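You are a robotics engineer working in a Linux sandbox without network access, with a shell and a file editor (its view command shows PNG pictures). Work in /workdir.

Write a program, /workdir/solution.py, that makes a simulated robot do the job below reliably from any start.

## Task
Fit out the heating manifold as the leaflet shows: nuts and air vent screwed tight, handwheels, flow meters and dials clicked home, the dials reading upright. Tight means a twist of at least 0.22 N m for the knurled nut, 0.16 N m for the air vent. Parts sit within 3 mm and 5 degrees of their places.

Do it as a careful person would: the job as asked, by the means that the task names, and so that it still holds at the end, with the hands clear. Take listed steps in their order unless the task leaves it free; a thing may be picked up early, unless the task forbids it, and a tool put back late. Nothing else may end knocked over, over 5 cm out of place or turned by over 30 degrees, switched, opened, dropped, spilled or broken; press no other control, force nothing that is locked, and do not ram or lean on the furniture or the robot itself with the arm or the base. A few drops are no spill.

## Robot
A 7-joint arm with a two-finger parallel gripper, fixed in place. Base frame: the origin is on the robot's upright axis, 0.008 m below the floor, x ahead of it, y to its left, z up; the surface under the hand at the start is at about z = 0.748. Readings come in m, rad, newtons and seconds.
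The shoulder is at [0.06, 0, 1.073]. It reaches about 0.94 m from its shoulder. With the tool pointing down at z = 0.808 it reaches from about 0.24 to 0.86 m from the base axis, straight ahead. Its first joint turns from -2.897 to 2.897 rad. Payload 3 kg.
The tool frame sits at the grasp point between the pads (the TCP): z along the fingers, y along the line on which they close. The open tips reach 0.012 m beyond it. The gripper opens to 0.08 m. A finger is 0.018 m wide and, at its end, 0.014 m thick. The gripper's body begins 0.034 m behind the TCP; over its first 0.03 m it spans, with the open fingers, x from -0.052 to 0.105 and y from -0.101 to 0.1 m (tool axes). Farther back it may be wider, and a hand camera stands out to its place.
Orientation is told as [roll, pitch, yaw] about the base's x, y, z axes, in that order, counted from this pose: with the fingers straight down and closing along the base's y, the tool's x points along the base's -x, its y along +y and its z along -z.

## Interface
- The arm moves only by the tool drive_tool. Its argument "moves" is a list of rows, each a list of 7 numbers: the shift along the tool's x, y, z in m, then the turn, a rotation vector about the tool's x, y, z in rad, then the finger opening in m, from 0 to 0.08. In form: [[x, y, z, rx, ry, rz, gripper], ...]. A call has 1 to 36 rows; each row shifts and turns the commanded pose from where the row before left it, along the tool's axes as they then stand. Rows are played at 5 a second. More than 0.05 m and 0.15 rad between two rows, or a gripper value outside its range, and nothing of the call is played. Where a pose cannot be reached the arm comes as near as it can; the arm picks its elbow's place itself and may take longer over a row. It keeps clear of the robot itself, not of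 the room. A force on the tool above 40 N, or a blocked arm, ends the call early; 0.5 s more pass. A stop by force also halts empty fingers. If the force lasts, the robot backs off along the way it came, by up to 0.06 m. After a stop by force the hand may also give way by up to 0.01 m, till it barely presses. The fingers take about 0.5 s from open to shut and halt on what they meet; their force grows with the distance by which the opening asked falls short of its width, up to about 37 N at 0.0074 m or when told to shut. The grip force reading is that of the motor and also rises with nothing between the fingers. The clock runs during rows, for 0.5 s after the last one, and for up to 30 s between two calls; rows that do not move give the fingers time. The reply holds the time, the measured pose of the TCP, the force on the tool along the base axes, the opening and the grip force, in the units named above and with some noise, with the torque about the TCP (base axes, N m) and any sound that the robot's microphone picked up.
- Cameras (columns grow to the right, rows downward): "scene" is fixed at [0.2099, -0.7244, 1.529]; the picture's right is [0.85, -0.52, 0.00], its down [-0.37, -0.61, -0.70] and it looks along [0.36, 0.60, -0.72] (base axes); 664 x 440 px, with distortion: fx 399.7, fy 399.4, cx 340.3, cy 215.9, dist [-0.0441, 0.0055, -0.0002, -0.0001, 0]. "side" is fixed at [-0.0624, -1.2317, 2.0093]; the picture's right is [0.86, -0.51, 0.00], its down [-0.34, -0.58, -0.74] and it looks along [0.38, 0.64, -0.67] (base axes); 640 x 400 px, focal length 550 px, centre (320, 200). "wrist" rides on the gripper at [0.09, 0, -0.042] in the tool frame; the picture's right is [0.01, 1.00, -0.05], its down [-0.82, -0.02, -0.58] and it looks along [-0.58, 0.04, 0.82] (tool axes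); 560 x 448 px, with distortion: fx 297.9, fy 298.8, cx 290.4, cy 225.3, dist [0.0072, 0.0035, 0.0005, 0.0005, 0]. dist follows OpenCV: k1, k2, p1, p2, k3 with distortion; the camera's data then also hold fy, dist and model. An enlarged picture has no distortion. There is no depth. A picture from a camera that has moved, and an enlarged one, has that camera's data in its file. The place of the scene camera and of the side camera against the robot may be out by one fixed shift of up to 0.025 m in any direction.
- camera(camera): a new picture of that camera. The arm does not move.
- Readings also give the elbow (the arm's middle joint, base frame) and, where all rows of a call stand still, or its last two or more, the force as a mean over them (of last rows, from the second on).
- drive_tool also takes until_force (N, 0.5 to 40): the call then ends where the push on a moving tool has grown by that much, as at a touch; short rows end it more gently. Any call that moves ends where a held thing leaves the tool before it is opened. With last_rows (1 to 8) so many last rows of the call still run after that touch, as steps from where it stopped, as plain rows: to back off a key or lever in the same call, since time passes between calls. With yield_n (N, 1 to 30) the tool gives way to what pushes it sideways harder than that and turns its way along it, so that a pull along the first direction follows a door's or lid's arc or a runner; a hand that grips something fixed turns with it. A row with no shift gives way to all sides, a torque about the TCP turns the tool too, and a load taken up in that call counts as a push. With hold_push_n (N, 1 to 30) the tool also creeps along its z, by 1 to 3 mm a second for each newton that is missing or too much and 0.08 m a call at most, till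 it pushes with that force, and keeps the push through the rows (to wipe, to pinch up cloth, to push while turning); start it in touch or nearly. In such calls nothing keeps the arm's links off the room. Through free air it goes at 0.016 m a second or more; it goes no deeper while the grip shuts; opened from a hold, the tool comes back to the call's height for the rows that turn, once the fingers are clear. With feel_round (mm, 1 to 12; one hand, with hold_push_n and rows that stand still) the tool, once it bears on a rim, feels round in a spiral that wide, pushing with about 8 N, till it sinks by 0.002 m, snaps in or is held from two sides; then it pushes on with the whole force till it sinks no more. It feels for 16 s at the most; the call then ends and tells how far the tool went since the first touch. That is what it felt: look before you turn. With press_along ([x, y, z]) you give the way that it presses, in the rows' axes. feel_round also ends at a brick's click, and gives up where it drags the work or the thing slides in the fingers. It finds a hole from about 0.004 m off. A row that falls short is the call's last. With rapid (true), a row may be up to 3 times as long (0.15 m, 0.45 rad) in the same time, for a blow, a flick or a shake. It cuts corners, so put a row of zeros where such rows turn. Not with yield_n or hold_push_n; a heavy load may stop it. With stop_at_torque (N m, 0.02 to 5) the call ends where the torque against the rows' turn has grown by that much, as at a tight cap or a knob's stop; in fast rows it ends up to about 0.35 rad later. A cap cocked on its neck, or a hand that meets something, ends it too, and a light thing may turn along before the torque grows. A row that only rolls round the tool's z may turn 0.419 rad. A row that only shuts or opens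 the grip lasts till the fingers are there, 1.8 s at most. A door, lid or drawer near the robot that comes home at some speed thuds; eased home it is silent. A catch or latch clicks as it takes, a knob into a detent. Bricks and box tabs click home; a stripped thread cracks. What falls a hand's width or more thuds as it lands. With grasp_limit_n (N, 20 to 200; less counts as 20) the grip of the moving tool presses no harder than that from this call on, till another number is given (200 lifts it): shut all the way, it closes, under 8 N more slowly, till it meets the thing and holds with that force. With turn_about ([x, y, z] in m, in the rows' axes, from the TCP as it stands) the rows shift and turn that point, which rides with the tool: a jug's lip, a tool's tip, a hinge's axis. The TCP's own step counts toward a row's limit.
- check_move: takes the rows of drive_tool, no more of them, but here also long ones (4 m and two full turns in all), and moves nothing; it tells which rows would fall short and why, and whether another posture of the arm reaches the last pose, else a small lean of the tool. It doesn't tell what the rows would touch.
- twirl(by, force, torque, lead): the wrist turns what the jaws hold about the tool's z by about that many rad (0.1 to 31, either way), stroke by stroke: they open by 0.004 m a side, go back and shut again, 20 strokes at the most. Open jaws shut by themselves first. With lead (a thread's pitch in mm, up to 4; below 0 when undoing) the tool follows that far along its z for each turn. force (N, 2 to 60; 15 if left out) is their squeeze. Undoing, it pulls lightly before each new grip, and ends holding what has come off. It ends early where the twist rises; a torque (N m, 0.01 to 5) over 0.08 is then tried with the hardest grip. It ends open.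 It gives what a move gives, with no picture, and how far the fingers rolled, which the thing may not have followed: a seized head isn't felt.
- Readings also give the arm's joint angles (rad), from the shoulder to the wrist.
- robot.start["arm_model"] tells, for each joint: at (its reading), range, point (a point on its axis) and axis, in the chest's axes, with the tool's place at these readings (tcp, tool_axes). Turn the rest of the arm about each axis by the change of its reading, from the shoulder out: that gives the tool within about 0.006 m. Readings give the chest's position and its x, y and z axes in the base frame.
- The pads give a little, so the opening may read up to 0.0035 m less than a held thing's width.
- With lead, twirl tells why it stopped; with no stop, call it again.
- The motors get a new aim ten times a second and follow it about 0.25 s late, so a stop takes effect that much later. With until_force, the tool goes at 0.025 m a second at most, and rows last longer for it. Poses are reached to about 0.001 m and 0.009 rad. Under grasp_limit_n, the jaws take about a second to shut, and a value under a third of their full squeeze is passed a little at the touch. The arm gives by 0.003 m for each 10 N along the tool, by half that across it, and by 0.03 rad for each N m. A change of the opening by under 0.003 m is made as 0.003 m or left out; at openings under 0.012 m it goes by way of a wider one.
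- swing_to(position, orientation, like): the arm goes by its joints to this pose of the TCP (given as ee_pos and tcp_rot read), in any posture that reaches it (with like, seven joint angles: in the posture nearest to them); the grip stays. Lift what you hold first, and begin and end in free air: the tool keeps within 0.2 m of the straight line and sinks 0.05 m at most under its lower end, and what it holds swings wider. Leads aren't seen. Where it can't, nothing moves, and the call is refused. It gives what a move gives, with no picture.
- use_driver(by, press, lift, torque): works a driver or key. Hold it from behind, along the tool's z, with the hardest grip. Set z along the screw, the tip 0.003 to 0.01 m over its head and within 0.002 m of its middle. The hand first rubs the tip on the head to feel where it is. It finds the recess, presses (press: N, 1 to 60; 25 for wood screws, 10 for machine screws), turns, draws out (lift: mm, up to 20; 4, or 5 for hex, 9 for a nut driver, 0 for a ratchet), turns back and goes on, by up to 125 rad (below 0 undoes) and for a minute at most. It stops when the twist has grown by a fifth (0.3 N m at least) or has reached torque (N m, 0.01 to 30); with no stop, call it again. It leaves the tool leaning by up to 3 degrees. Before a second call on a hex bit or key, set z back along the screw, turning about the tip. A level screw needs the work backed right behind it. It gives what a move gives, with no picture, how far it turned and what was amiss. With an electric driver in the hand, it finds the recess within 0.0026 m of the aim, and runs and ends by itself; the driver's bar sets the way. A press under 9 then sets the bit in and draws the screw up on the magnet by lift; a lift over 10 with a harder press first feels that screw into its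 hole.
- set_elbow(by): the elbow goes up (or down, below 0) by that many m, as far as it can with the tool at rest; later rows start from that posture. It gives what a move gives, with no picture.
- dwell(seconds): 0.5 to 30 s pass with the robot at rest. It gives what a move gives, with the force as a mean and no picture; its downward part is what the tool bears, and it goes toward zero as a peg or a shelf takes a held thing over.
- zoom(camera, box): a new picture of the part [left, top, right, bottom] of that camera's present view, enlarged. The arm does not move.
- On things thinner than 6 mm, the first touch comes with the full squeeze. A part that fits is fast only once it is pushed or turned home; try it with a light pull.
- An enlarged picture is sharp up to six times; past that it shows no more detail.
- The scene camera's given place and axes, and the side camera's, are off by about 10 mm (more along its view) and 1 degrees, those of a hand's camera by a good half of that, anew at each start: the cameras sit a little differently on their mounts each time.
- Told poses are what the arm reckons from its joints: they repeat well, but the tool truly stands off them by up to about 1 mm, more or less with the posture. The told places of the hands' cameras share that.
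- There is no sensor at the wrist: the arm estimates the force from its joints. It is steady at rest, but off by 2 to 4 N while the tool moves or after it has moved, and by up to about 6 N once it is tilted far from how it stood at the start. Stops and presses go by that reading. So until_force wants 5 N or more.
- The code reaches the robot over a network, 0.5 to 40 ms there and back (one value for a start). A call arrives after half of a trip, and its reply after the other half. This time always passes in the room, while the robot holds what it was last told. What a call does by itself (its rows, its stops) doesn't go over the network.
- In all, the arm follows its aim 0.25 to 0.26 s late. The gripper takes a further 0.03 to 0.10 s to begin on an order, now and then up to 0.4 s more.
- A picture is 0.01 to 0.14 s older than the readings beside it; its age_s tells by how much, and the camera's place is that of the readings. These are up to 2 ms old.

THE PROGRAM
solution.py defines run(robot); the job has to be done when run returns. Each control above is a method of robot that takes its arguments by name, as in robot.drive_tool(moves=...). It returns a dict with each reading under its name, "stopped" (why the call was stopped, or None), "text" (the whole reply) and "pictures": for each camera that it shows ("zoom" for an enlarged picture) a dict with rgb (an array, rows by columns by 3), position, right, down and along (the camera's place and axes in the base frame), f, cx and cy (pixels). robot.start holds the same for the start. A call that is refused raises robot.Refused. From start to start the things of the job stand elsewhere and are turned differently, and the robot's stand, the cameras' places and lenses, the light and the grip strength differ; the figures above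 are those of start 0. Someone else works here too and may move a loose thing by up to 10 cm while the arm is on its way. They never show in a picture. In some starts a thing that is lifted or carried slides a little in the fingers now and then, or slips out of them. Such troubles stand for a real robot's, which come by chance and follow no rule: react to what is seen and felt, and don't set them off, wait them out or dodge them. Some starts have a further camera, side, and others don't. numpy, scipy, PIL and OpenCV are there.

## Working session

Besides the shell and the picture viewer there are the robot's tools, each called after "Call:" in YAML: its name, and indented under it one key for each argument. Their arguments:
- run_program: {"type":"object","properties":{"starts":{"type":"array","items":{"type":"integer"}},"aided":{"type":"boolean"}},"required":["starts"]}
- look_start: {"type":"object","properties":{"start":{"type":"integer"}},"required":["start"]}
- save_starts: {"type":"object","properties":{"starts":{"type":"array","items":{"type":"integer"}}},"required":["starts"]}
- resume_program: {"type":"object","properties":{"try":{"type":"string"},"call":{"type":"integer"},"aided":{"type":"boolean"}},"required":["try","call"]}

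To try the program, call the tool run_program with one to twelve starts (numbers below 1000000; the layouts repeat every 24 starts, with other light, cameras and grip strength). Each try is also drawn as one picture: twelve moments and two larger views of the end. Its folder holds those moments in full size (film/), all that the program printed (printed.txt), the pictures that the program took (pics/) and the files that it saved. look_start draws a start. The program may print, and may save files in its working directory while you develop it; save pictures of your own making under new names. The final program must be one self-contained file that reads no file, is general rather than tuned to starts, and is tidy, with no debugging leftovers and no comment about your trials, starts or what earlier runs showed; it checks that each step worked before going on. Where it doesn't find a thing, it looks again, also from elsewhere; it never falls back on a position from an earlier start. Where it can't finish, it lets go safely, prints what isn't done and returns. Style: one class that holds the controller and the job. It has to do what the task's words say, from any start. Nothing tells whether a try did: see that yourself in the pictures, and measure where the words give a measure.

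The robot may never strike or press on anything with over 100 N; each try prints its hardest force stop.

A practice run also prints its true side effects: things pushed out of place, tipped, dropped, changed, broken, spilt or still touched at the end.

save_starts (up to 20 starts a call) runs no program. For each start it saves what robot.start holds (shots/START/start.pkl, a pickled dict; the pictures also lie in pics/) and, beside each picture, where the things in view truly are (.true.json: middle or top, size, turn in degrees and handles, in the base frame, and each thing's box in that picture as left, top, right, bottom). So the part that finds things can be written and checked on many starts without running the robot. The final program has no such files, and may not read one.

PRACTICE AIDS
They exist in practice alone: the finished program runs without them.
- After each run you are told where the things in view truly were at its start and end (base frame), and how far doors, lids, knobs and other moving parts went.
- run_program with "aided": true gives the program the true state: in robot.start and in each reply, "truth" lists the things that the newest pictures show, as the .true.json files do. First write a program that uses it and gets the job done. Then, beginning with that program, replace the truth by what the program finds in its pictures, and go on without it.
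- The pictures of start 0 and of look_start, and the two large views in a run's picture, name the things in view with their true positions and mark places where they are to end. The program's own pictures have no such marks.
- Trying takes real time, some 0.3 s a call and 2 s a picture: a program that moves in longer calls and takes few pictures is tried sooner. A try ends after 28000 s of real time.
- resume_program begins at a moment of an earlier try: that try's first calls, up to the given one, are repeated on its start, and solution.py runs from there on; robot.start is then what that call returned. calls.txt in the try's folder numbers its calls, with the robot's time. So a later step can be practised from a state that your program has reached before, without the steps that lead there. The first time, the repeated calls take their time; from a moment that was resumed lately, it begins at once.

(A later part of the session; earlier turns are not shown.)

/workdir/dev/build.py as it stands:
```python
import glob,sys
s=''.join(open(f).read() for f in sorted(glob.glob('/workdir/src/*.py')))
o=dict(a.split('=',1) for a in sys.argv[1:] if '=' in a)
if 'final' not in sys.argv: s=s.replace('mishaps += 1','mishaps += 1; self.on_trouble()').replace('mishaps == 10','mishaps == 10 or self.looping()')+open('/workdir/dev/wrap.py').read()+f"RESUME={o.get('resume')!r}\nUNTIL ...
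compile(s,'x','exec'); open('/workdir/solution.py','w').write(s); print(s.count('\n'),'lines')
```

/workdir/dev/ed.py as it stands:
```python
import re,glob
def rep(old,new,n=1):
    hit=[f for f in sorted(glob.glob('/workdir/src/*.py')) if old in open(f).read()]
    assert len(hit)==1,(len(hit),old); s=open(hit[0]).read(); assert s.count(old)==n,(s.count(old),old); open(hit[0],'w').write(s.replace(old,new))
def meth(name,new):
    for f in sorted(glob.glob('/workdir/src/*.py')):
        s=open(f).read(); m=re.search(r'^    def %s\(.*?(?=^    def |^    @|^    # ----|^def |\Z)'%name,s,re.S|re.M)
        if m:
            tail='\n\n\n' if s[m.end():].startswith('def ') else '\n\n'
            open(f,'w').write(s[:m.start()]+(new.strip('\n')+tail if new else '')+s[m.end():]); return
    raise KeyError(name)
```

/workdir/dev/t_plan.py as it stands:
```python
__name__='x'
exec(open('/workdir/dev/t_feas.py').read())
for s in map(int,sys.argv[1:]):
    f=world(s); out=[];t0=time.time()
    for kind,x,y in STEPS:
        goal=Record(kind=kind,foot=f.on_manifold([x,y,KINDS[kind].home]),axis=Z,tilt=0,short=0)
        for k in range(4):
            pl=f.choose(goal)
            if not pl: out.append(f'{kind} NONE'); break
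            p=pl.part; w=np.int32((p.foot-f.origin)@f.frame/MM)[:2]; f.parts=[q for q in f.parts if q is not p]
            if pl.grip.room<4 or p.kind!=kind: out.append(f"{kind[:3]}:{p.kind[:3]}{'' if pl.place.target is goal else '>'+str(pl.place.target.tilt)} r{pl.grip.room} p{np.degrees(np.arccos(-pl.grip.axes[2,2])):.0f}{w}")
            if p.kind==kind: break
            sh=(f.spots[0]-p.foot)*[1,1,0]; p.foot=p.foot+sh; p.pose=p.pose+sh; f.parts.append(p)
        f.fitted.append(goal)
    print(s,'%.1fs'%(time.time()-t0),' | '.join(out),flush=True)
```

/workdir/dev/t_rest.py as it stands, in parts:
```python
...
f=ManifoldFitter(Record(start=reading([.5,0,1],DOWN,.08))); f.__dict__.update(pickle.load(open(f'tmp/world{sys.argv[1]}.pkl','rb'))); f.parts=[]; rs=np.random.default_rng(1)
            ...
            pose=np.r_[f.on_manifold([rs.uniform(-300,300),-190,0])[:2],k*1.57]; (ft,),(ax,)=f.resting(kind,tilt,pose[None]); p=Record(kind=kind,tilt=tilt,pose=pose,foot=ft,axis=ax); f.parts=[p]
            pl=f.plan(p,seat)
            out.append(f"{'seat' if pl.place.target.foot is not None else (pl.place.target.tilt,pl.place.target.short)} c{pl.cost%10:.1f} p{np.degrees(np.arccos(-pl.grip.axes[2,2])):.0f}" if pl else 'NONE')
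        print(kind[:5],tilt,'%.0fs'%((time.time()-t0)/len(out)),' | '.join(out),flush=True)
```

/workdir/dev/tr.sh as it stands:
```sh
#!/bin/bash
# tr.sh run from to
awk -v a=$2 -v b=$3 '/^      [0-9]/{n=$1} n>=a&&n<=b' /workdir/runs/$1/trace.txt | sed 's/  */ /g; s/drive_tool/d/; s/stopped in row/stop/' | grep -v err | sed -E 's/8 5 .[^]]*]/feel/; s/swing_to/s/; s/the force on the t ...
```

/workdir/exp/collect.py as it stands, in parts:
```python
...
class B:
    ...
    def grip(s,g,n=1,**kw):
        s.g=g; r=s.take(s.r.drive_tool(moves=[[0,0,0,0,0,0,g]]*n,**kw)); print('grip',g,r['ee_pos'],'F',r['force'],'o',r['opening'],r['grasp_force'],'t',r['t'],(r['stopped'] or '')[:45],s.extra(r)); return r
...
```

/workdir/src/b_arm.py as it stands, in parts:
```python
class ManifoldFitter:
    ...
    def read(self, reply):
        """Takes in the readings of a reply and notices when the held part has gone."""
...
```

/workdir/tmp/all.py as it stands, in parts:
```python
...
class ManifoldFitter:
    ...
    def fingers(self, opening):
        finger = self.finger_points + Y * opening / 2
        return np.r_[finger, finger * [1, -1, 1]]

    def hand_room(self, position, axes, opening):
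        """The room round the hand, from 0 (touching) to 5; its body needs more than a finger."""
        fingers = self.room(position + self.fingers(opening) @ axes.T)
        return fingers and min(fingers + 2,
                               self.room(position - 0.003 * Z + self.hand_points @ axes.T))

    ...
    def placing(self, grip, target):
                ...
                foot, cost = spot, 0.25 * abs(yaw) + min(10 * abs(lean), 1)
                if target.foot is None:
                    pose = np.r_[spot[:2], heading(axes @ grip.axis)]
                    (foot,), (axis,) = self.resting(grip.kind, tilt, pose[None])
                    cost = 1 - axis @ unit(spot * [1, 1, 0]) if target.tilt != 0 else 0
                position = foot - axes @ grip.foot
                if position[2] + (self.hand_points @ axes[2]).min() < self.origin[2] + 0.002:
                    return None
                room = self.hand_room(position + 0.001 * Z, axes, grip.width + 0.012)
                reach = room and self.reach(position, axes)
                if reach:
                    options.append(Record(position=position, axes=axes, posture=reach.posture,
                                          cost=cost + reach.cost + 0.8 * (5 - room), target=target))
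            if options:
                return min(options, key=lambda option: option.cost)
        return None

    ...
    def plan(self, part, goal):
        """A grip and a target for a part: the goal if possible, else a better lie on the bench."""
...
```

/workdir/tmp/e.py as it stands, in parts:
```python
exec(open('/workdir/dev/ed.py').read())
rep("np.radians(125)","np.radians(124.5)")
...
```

```bash
cd /workdir && python - <<'E'
s=open('dev/t_rest.py').read()
s=s.replace("pl=f.plan(p,seat)","pl=f.plan(p,Record(kind=kind,foot=seat,axis=Z,tilt=0,short=0))").replace(""":.0f}" if pl""",""":.0f} z{((pl.place.position+f.fingers(pl.grip.width+.012)@pl.place.axes.T)[:,2].min()-f.origin[2])*1000:.1f} h{((pl.place.position+f.hand_points@pl.place.axes.T)[:,2].min()-f.origin[2])*1000:.1f}" if pl""")
open('dev/t_rest.py','w').write(s)
E
python dev/t_rest.py 9
```

```text
valve 0 0s seat c0.2 p0 z76.4 h122.4
valve 80 1s seat c3.5 p30 z74.5 h79.5 | seat c3.8 p40 z74.2 h58.3 | seat c3.4 p20 z75.2 h67.5 | seat c6.0 p21 z75.9 h68.1
valve 105 0s (None, 0) c0.3 p15 z2.0 h43.8 | seat c6.8 p50 z71.3 h25.3 | (None, 0) c1.0 p0 z2.0 h48.0 | (None, 0) c0.8 p0 z2.0 h48.0
knurl 0 0s seat c0.1 p0 z65.0 h111.0
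knurl 90 0s (None, 0) c0.0 p0 z2.7 h48.7 | (0, 10) c3.6 p50 z6.2 h8.6 | (0, 15) c4.2 p20 z7.9 h6.5 | (0, 5) c2.5 p30 z5.7 h4.3
knurl 180 3s (90, 10) c3.8 p30 z2.8 h7.8
air v 0 0s seat c0.1 p0 z80.6 h126.6
air v 90 0s (0, 0) c1.4 p20 z24.5 h4.3 | (0, 0) c2.7 p20 z24.5 h4.3 | (0, 0) c3.0 p20 z24.5 h4.3 | (0, 0) c2.5 p21 z24.5 h4.3
air v 180 2s (90, 5) c2.9 p35 z1.5 h6.5
blue  0 0s seat c0.2 p0 z90.9 h136.9
blue  90 0s (None, 0) c0.1 p5 z3.0 h48.0 | (0, 5) c3.2 p30 z7.5 h6.1 | (0, 5) c3.2 p31 z7.9 h6.6 | (0, 5) c2.9 p31 z7.9 h6.6
blue  180 3s (90, 10) c3.2 p25 z3.7 h2.4
flow  0 0s seat c0.0 p0 z91.7 h137.7
flow  99 0s seat c5.2 p25 z90.3 h65.2 | seat c5.4 p35 z80.7 h18.0 | seat c7.6 p20 z91.1 h60.2 | seat c5.8 p35 z88.8 h26.1
therm 0 0s seat c0.1 p0 z76.0 h122.0
therm 59 0s (0, 0) c0.5 p20 z16.5 h2.7 | (0, 0) c3.0 p7 z17.6 h11.1 | (0, 0) c0.0 p0 z17.6 h11.1 | (0, 0) c1.1 p0 z17.6 h11.1
therm 90 0s (None, 0) c0.1 p0 z8.4 h54.4 | (0, 5) c3.9 p50 z17.2 h10.7 | (0, 0) c4.2 p25 z18.3 h4.2 | (0, 0) c2.4 p26 z18.3 h4.2
therm 180 2s (90, 5) c2.8 p30 z7.4 h6.0
```

```bash
cd /workdir && python - <<'E'
exec(open('dev/ed.py').read())
rep("self.hand_room(position + 0.001 * Z, axes, grip.width + 0.012)","self.hand_room(position, axes, grip.width + 0.012)")
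E
python dev/t_rest.py 9 | grep -c NONE; python dev/t_plan.py 0 1 2 3 4 5 6 7 8 9 10 11 | cut -c1-150; python dev/build.py
```

```text
0
0 14.7s flo:flo>None r3 p8[ 77 159]
1 16.3s air vent NONE
2 20.4s blu:blu>0 r3 p10[-94 104] | flo:the>None r5 p15[292 181]
3 21.4s yel:flo>None r3 p20[ 66 136]
4 18.7s 
5 12.8s 
6 12.2s val:val r3 p0[-137  117] | air:air>None r3 p22[448 139] | blue handwheel NONE | thermometer NONE
7 15.2s 
8 11.6s valve insert NONE | yel:pre>None r4 p30[ 35 101]
9 16.9s knurled nut NONE | thermometer NONE
10 17.7s valve insert NONE
11 25.2s knu:knu>0 r2 p5[ -8 114]
1478 lines
```

Call:
run_program:
  starts: [96,74,75,77,79,80]

```text
start 96: the program ran to its end; ended at 1044 s after 344 calls; force stops 0; side effects: none; picture: runs/027_start96/film.png
truly, at the start (base frame, m): valve insert middle [0.727, 0.046, 0.77], turned -150.0 degrees; valve insert middle [0.79, 0.072, 0.77], turned 141.0 degrees; valve insert middle [0.605, 0.261, 0.77], turned 123.0 degrees; knurled nut middle [0.798, 0.294, 0.755], turned 23.0 degrees; knurled nut middle [0.504, 0.197, 0.755], turned 8.0 degrees; knurled nut middle [0.847, 0.111, 0.755], turned 170.0 degrees; blue handwheel middle [0.561, -0.478, 0.759], turned -93.0 degrees; green handwheel middle [0.578, -0.319, 0.759], turned -96.0 degrees; yellow handwheel middle [0.548, -0.397, 0.759], turned -95.0 degrees; flow meter middle [0.472, -0.283, 0.759], turned 150.0 degrees; flow meter middle [0.744, -0.178, 0.759], turned 139.0 degrees; flow meter middle [0.475, -0.503, 0.759], turned 11.0 degrees; pressure gauge middle [0.55, 0.108, 0.767], turned 68.0 degrees; dial thermometer middle [0.354, -0.475, 0.767], turned -15.0 degrees; air vent middle [0.486, -0.377, 0.764], turned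 -106.0 degrees
truly, at the end (base frame, m): valve insert middle [0.649, -0.165, 0.831], turned -145.0 degrees; valve insert middle [0.662, -0.046, 0.831], turned 144.0 degrees; valve insert middle [0.656, -0.105, 0.831], turned 107.0 degrees; knurled nut middle [0.655, -0.106, 0.823], turned 7.0 degrees; knurled nut middle [0.662, -0.046, 0.823], turned 4.0 degrees; knurled nut middle [0.649, -0.165, 0.823], turned 174.0 degrees; blue handwheel middle [0.662, -0.046, 0.854], turned -110.0 degrees; green handwheel middle [0.655, -0.106, 0.854], turned 118.0 degrees; yellow handwheel middle [0.649, -0.165, 0.854], turned -118.0 degrees; flow meter middle [0.576, -0.097, 0.836], turned -161.0 degrees; flow meter middle [0.569, -0.156, 0.836], turned -92.0 degrees; flow meter middle [0.583, -0.037, 0.836], turned 101.0 degrees; pressure gauge middle [0.669, 0.016, 0.828], turned -97.0 degrees; dial thermometer middle [0.59, 0.025, 0.828], turned -97.0 degrees; air vent middle [0.642, -0.227, 0.836], turned 7.0 degrees; valve block middle [0.687, 0.196, 0.757], turned -110.0 degrees
REFUSED swing_to it found no way there; nothing moved
|V|V|V|K|K|K|As|B|G|Y|F|Fs|Fsf|Pf|T fitted 15 t 1044 real 1123 cpu 93 yaw -96.7

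start 74: the program ran to its end; ended at 1281 s after 443 calls; force stops 0; side effects: none; picture: runs/027_start74/film.png
truly, at the start (base frame, m): valve insert middle [0.646, 0.242, 0.761], turned -124.0 degrees; valve insert middle [0.831, 0.191, 0.761], turned 76.0 degrees; valve insert middle [0.839, 0.281, 0.761], turned 36.0 degrees; knurled nut middle [0.629, -0.188, 0.744], turned 9.0 degrees; knurled nut middle [0.511, 0.086, 0.744], turned 93.0 degrees; knurled nut middle [0.628, 0.391, 0.744], turned -176.0 degrees; blue handwheel middle [0.765, 0.141, 0.748], turned -59.0 degrees; green handwheel middle [0.639, -0.26, 0.748], turned -90.0 degrees; yellow handwheel middle [0.656, -0.348, 0.748], turned -66.0 degrees; flow meter middle [0.849, -0.35, 0.749], turned -36.0 degrees; flow meter middle [0.57, -0.334, 0.749], turned -153.0 degrees; flow meter middle [0.536, -0.443, 0.749], turned 1.0 degrees; pressure gauge middle [0.562, 0.289, 0.757], turned -63.0 degrees; dial thermometer middle [0.863, -0.239, 0.757], turned -174.0 degrees; air vent middle [0.506, -0.229, 0.753], turned -106.0 degrees
truly, at the end (base frame, m): valve insert middle [0.703, 0.106, 0.824], turned -87.0 degrees; valve insert middle [0.711, -0.02, 0.824], turned -67.0 degrees; knurled nut middle [0.707, 0.043, 0.816], turned -27.0 degrees; knurled nut middle [0.711, -0.02, 0.816], turned 128.0 degrees; knurled nut middle [0.703, 0.107, 0.816], turned -21.0 degrees; blue handwheel middle [0.703, 0.107, 0.849], turned 127.0 degrees; green handwheel middle [0.707, 0.043, 0.849], turned -136.0 degrees; yellow handwheel middle [0.711, -0.02, 0.849], turned -67.0 degrees; flow meter middle [0.627, -0.025, 0.83], turned -147.0 degrees; flow meter middle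 [0.623, 0.038, 0.83], turned -47.0 degrees; flow meter middle [0.619, 0.101, 0.83], turned 132.0 degrees; pressure gauge middle [0.699, 0.172, 0.821], turned -86.0 degrees; dial thermometer middle [0.615, 0.167, 0.821], turned -87.0 degrees; air vent middle [0.715, -0.085, 0.829], turned -79.0 degrees; valve block middle [0.736, 0.385, 0.746], turned -77.0 degrees; leaflet middle [0.973, 0.042, 0.871], turned -87.0 degrees
REFUSED swing_to it found no way there; nothing moved
REFUSED swing_to it found no way there; nothing moved
REFUSED swing_to it found no way there; nothing moved
|V(slip 55)|V|Vs|K|K|K|As|Bs|G|Y|F|F|Fss(slip 355)|P|T fitted 15 t 1281 real 1333 cpu 175 yaw -86.5

start 75: the program ran to its end; ended at 1710 s after 577 calls; force stops 0; side effects: none; picture: runs/027_start75/film.png
truly, at the start (base frame, m): valve insert middle [0.337, 0.813, 0.768], turned -133.0 degrees; valve insert middle [0.277, 0.443, 0.768], turned 141.0 degrees; valve insert middle [0.512, 0.653, 0.768], turned -135.0 degrees; knurled nut middle [0.599, 0.567, 0.752], turned 74.0 degrees; knurled nut middle [0.721, 0.199, 0.752], turned -39.0 degrees; knurled nut middle [0.193, 0.574, 0.752], turned 4.0 degrees; blue handwheel middle [0.177, 0.702, 0.756], turned -50.0 degrees; green handwheel middle [0.722, 0.115, 0.756], turned -14.0 degrees; yellow handwheel middle [0.687, 0.259, 0.756], turned -45.0 degrees; flow meter middle [0.72, 0.457, 0.756], turned 34.0 degrees; flow meter middle [0.901, 0.085, 0.756], turned -7.0 degrees; flow meter middle [0.773, -0.025, 0.756], turned -42.0 degrees; pressure gauge middle [0.468, 0.763, 0.765], turned -168.0 degrees; dial thermometer middle [0.455, 0.344, 0.765], turned -11.0 degrees; air vent middle [0.644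, 0.187, 0.761], turned 31.0 degrees
truly, at the end (base frame, m): valve insert middle [0.622, 0.402, 0.831], turned -44.0 degrees; valve insert middle [0.535, 0.49, 0.831], turned 146.0 degrees; valve insert middle [0.578, 0.446, 0.831], turned -120.0 degrees; knurled nut middle [0.622, 0.402, 0.823], turned -82.0 degrees; knurled nut middle [0.578, 0.445, 0.823], turned 113.0 degrees; knurled nut middle [0.534, 0.489, 0.823], turned 121.0 degrees; blue handwheel middle [0.534, 0.489, 0.855], turned -12.0 degrees; green handwheel middle [0.578, 0.445, 0.855], turned -49.0 degrees; yellow handwheel middle [0.622, 0.402, 0.855], turned -24.0 degrees; flow meter middle [0.564, 0.343, 0.836], turned -86.0 degrees; flow meter middle [0.52, 0.387, 0.836], turned -108.0 degrees; flow meter middle [0.476, 0.431, 0.836], turned 119.0 degrees; pressure gauge middle [0.489, 0.535, 0.828], turned -45.0 degrees; dial thermometer middle [0.43, 0.476, 0.828], turned -45.0 degrees; air vent middle [0.668, 0.356, 0.835], turned 80.0 degrees; valve block middle [0.324, 0.693, 0.754], turned -64.0 degrees
survey 242 2 {'pre': -1, 'the': 1}
|V|Vf|V|K|K|Ks(slip 149)s(slip 182)s(slip 223)|A(slip 270)s|B(slip 332)|G|Ys|F|Fs(slip 450)|Fs|Ps|T fitted 15 t 1710 real 1753 cpu 344 yaw -45.0

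start 77: the program ran to its end; ended at 1141 s after 373 calls; force stops 1, the hardest at 40 N; side effects: none; picture: runs/027_start77/film.png
truly, at the start (base frame, m): valve insert middle [0.612, 0.554, 0.77], turned -56.0 degrees; valve insert middle [0.803, 0.135, 0.77], turned 119.0 degrees; valve insert middle [0.525, 0.519, 0.77], turned -139.0 degrees; knurled nut middle [0.574, 0.45, 0.754], turned 59.0 degrees; knurled nut middle [0.761, 0.292, 0.754], turned -74.0 degrees; knurled nut middle [0.439, 0.309, 0.754], turned 49.0 degrees; blue handwheel middle [0.622, -0.149, 0.757], turned -100.0 degrees; green handwheel middle [0.531, -0.141, 0.757], turned -63.0 degrees; yellow handwheel middle [0.554, -0.211, 0.757], turned -102.0 degrees; flow meter middle [0.702, -0.232, 0.758], turned 42.0 degrees; flow meter middle [0.61, -0.342, 0.758], turned 87.0 degrees; flow meter middle [0.87, -0.096, 0.758], turned -107.0 degrees; pressure gauge middle [0.502, 0.234, 0.766], turned -91.0 degrees; dial thermometer middle [0.467, -0.065, 0.766], turned -123.0 degrees; air vent middle [0.87, -0.303, 0.763], turned -14.0 degrees; meter block middle [0.752, -0.229, 0.755], turned 69.0 degrees
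truly, at the end (base frame, m): valve insert middle [0.682, 0.098, 0.832], turned -51.0 degrees; valve insert middle [0.689, 0.036, 0.832], turned 136.0 degrees; valve insert middle [0.677, 0.159, 0.832], turned -114.0 degrees; knurled nut middle [0.676, 0.159, 0.824], turned 131.0 degrees; knurled nut middle [0.689, 0.036, 0.824], turned 11.0 degrees; knurled nut middle [0.683, 0.097, 0.824], turned 64.0 degrees; blue handwheel middle [0.676, 0.159, 0.856], turned 176.0 degrees; green handwheel middle [0.683, 0.098, 0.856], turned -97.0 degrees; yellow handwheel middle [0.689, 0.036, 0.856], turned -46.0 degrees; flow meter middle [0.606, 0.027, 0.838], turned -103.0 degrees; flow meter middle [0.594, 0.151, 0.838], turned -103.0 degrees; flow meter middle [0.6, 0.089, 0.838], turned -80.0 degrees; pressure gauge middle [0.67, 0.223, 0.829], turned -84.0 degrees; dial thermometer middle [0.587, 0.215, 0.829], turned -84.0 degrees; air vent middle [0.695, -0.028, 0.837], turned 55.0 degrees; valve block middle [0.653, 0.412, 0.755], turned -119.0 degrees
survey 44 2 {'air': 2, 'flo': -1}
trouble 95 the fingers did not close on the knurled nut
|Vf|V|V|K|K|K|As|B|G|Y|F|Fs|Fs|P|T fitted 15 t 1141 real 1252 cpu 159 yaw -84.4

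start 79: the program ran to its end; ended at 1200 s after 386 calls; force stops 1, the hardest at 40 N; side effects: none; picture: runs/027_start79/film.png
truly, at the start (base frame, m): valve insert middle [0.715, 0.433, 0.758], turned -28.0 degrees; valve insert middle [0.344, 0.417, 0.758], turned -123.0 degrees; valve insert middle [0.402, 0.424, 0.758], turned -129.0 degrees; knurled nut middle [0.406, 0.362, 0.743], turned -3.0 degrees; knurled nut middle [0.748, 0.334, 0.743], turned -160.0 degrees; knurled nut middle [0.439, -0.105, 0.743], turned 132.0 degrees; blue handwheel middle [0.499, 0.523, 0.746], turned -88.0 degrees; green handwheel middle [0.487, -0.045, 0.746], turned -45.0 degrees; yellow handwheel middle [0.547, -0.101, 0.746], turned -86.0 degrees; flow meter middle [0.482, -0.272, 0.747], turned -74.0 degrees; flow meter middle [0.758, 0.003, 0.747], turned 105.0 degrees; flow meter middle [0.781, -0.102, 0.747], turned -43.0 degrees; pressure gauge middle [0.749, 0.259, 0.755], turned -92.0 degrees; dial thermometer middle [0.724, 0.135, 0.755], turned 95.0 degrees; air vent middle [0.76, -0.304, 0.751], turned 106.0 degrees; meter block middle [0.634, -0.126, 0.744], turned -119.0 degrees
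truly, at the end (base frame, m): valve insert middle [0.63, 0.106, 0.817], turned 135.0 degrees; valve insert middle [0.62, 0.223, 0.817], turned -117.0 degrees; valve insert middle [0.626, 0.164, 0.817], turned -124.0 degrees; knurled nut middle [0.621, 0.223, 0.81], turned -126.0 degrees; knurled nut middle [0.631, 0.106, 0.81], turned 84.0 degrees; knurled nut middle [0.626, 0.165, 0.81], turned -104.0 degrees; blue handwheel middle [0.621, 0.223, 0.84], turned -37.0 degrees; green handwheel middle [0.626, 0.165, 0.84], turned -113.0 degrees; yellow handwheel middle [0.631, 0.106, 0.84], turned -76.0 degrees; flow meter middle [0.542, 0.216, 0.822], turned 156.0 degrees; flow meter middle [0.552, 0.099, 0.822], turned -126.0 degrees; flow meter middle [0.547, 0.158, 0.822], turned -105.0 degrees; pressure gauge middle [0.615, 0.284, 0.814], turned -85.0 degrees; dial thermometer middle [0.537, 0.277, 0.814], turned -85.0 degrees; air vent middle [0.636, 0.045, 0.822], turned -95.0 degrees; valve block middle [0.602, 0.523, 0.744], turned -60.0 degrees
|V|V|V(slip 80)s|K|K+|K|As|B|G|Y|F|Fsf|Fs|P|Tf fitted 15 t 1200 real 1312 cpu 161 yaw -85.2

start 80: the program ran to its end; ended at 693 s after 167 calls; force stops 0; side effects: none; picture: runs/027_start80/film.png
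truly, at the start (base frame, m): valve insert middle [0.619, -0.129, 0.767], turned 115.0 degrees; valve insert middle [0.683, 0.055, 0.767], turned -70.0 degrees; valve insert middle [0.84, -0.271, 0.767], turned -72.0 degrees; knurled nut middle [0.884, -0.037, 0.752], turned -41.0 degrees; knurled nut middle [0.767, -0.338, 0.752], turned -29.0 degrees; knurled nut middle [0.671, -0.116, 0.752], turned -153.0 degrees; blue handwheel middle [0.168, -0.558, 0.756], turned -136.0 degrees; green handwheel middle [0.277, -0.573, 0.756], turned -109.0 degrees; yellow handwheel middle [0.323, -0.563, 0.756], turned -132.0 degrees; flow meter middle [0.15, -0.709, 0.756], turned 1.0 degrees; flow meter middle [0.243, -0.523, 0.756], turned 90.0 degrees; flow meter middle [0.224, -0.743, 0.756], turned 15.0 degrees; pressure gauge middle [0.545, -0.49, 0.764], turned 94.0 degrees; dial thermometer middle [0.124, -0.589, 0.764], turned 77.0 degrees; air vent middle [0.06, -0.658, 0.76], turned 136.0 degrees; meter block middle [0.293, -0.638, 0.754], turned -167.0 degrees
truly, at the end (base frame, m): valve insert middle [0.567, -0.38, 0.823], turned 132.0 degrees; valve insert middle [0.526, -0.419, 0.823], turned -62.0 degrees; valve insert middle [0.485, -0.458, 0.823], turned -89.0 degrees; knurled nut middle [0.485, -0.457, 0.816], turned 4.0 degrees; knurled nut middle [0.526, -0.419, 0.816], turned -42.0 degrees; knurled nut middle [0.566, -0.38, 0.816], turned 112.0 degrees; blue handwheel middle [0.168, -0.558, 0.756], turned -136.0 degrees; green handwheel middle [0.277, -0.573, 0.756], turned -109.0 degrees; yellow handwheel middle [0.323, -0.563, 0.756], turned -132.0 degrees; flow meter middle [0.15, -0.709, 0.756], turned 1.0 degrees; flow meter middle [0.243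, -0.523, 0.756], turned 90.0 degrees; flow meter middle [0.224, -0.743, 0.756], turned 15.0 degrees; pressure gauge middle [0.536, -0.56, 0.764], turned -108.0 degrees; dial thermometer middle [0.124, -0.589, 0.764], turned 77.0 degrees; air vent middle [0.06, -0.658, 0.76], turned 136.0 degrees; leaflet middle [0.622, -0.666, 0.882], turned -129.0 degrees
Stopped because the arm fell short of a pose. Not fitted: knurled nut, air vent, blue handwheel, green handwheel, yellow handwheel, flow meter, flow meter, flow meter, pressure gauge, thermometer.
|V|V|V|K|K|Ks fitted 5 t 693 real 798 cpu 64 yaw -136.5
```

```bash
cd /workdir && ls && wc -l src/* && dev/tr.sh 027_start80 145 170 220
```

```text
cal0.py
dev
exp
lm.py
mont.py
pics
prof.py
runs
shots
solution.py
src
start0
tmp
truth.py
vt.py
  356 src/a_head.py
  136 src/b_arm.py
  427 src/c_see.py
  245 src/d_plan.py
  226 src/e_job.py
 1390 total
 145 470.0 d 10 [ -0.4 -0.5 -181. 0. 0. 0. ] > [494.3 -81.4 941. ] F [-1.7, -1.2, -2.5] Mz -0.05 o 0.0291 22.2 
 146 472.5 s [-0.82, 0.37, 0.0, 1.91, -0.0, 0.86, -0.01] 0.02 > [ 485.3 -457.2 941.2] F [-2.2, -2.4, -1.5] Mz 0.09 o 0.0291 23.2 
 147 475.0 d 6 [ 0. 0. 61.3 0. 0. 0. ] > [ 484.7 -458.4 880.3] F [-0.2, -0.5, -0.9] Mz 0.1 o 0.0291 23.3 
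 148 476.3 d 4 [ 0. 0. 11.2 0. 0. 0. ] > [ 484.7 -458.7 869.1] F [-1.0, -0.6, 0.7] Mz -0.02 o 0.0291 22.8 
 149 480.7 d 20 [ 0. 0. 45.8 0. 0. 0. ] 7 > [ 484.5 -458.6 829.2] F [-1.2, -0.9, 0.1] Mz 0.05 o 0.0291 23.1 stop 19: touch
 foot [60.3 39.8 73.5] True
 feels 0 [60.3 39.8 73.5]
 150 481.9 d 2 [0. 0. 0. 0. 0. 0.] > [ 484.5 -458.6 829.2] F [-1.2, -1.0, -0.2] Mz 0.05 o 0.0423 0.0 
 151 483.0 d 3 [ 0.1 -0.3 6. 0. 0. -2.1] > [ 484.6 -458.7 823.4] F [-1.7, -1.1, 0.3] Mz 0.06 o 0.0423 0.1 
 152 544.1 twirl 17.0 25 0.3 1.5 > [ 484.3 -458.3 820.3] F [-2.4, -2.3, -0.8] Mz -0.03 o 0.0453 0.0 {'fingers rolled': 17.0, 'strokes': 7}
 153 545.3 d 3 [ 0. 0. -2.9 9. -7. 0. ] > [ 483.8 -458.5 823.1] F [-1.4, -0.9, -1.6] Mz 0.04 o 0.0423 0.1 
 154 605.7 twirl 10.0 25 0.3 1.5 > [ 482.8 -456.8 823.9] F [0.3, -2.0, -1.5] Mz 0.07 o 0.0453 0.1 {'fingers rolled': 5.271, 'strokes': 9}
 155 606.8 d 3 [ 2. 0.6 0. 0. -2. 0. ] > [ 482.8 -456.8 823.9] F [0.3, -2.0, -1.5] Mz 0.07 o 0.0423 0.0 
 156 632.7 twirl 6.0 25 0.3 1.5 > [ 482.9 -456.8 823.9] F [-0.2, -0.9, -1.1] Mz 0.06 o 0.0294 22.8 the arm has no room for the strokes {'fingers rolled': 0.035, 'strokes': 5}
 157 633.8 d 3 [2. 0.6 0. 0. 0. 2. ] > [ 482.9 -456.8 823.9] F [-0.2, -1.8, -1.3] Mz 0.03 o 0.0423 0.0 
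 158 659.7 twirl 6.0 25 0.3 1.5 > [ 482.9 -456.8 823.8] F [-0.3, -1.4, -0.9] Mz 0.04 o 0.0294 22.8 the arm has no room for the strokes {'fingers rolled': 0.035, 'strokes': 5}
 159 660.8 d 3 [1.9 0.7 0. 0. 0. 2. ] > [ 482.9 -456.8 823.8] F [-0.6, -1.9, -1.4] Mz 0.03 o 0.0423 0.1 
 160 687.2 twirl 6.0 25 0.3 1.5 > [ 482.9 -456.8 823.8] F [-0.7, -2.5, -1.3] Mz -0.08 o 0.0294 23.3 the arm has no room for the strokes {'fingers rolled': 0.035, 'strokes': 5}
 161 688.3 d 2 [0. 0. 0. 0. 0. 0.] > [ 482.9 -456.8 823.8] F [-0.7, -1.7, -1.3] Mz -0.03 o 0.0423 0.1 
 162 689.1 d 7 [ 0. 0. -118.3 0. 0. 0. ] > [ 482.9 -456.8 823.8] F [-0.7, -1.6, -1.3] Mz -0.02 o 0.0423 0.1 {'out of reach, approached as far as the arm can': 'row 1 (row 1: joint 7 at its end (1 is at the shoulder); sho
 163 689.8 d 7 [ 0. 0. -117.7 0. 0. 0. ] > [ 482.9 -456.8 823.8] F [-0.8, -1.7, -1.3] Mz -0.02 o 0.0423 0.1 {'out of reach, approached as far as the arm can': 'row 1 (row 1: joint 7 at its end (1 is at the shoulder); sho
 164 690.5 d 7 [ 0. 0. -117.7 0. 0. 0. ] > [ 482.9 -456.8 823.8] F [-0.8, -1.7, -1.3] Mz -0.02 o 0.0423 0.0 {'out of reach, approached as far as the arm can': 'row 1 (row 1: joint 7 at its end (1 is at the shoulder); sho
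 165 691.2 d 7 [ 0. 0. -117.7 0. 0. 0. ] > [ 482.9 -456.8 823.8] F [-0.8, -1.7, -1.3] Mz -0.02 o 0.0423 0.1 {'out of reach, approached as far as the arm can': 'row 1 (row 1: joint 7 at its end (1 is at the shoulder); sho
 166 692.0 d 7 [ 0. 0. -117.7 0. 0. 0. ] > [ 482.9 -456.8 823.8] F [-0.7, -1.7, -1.2] Mz -0.01 o 0.0423 0.0 {'out of reach, approached as far as the arm can': 'row 1 (row 1: joint 7 at its end (1 is at the shoulder); sho
 167 692.7 d 7 [ 0. 0. -117.7 0. 0. 0. ] > [ 482.9 -456.8 823.8] F [-0.8, -1.7, -1.2] Mz -0.01 o 0.0423 0.0 {'out of reach, approached as far as the arm can': 'row 1 (row 1: joint 7 at its end (1 is at the shoulder); sho
```

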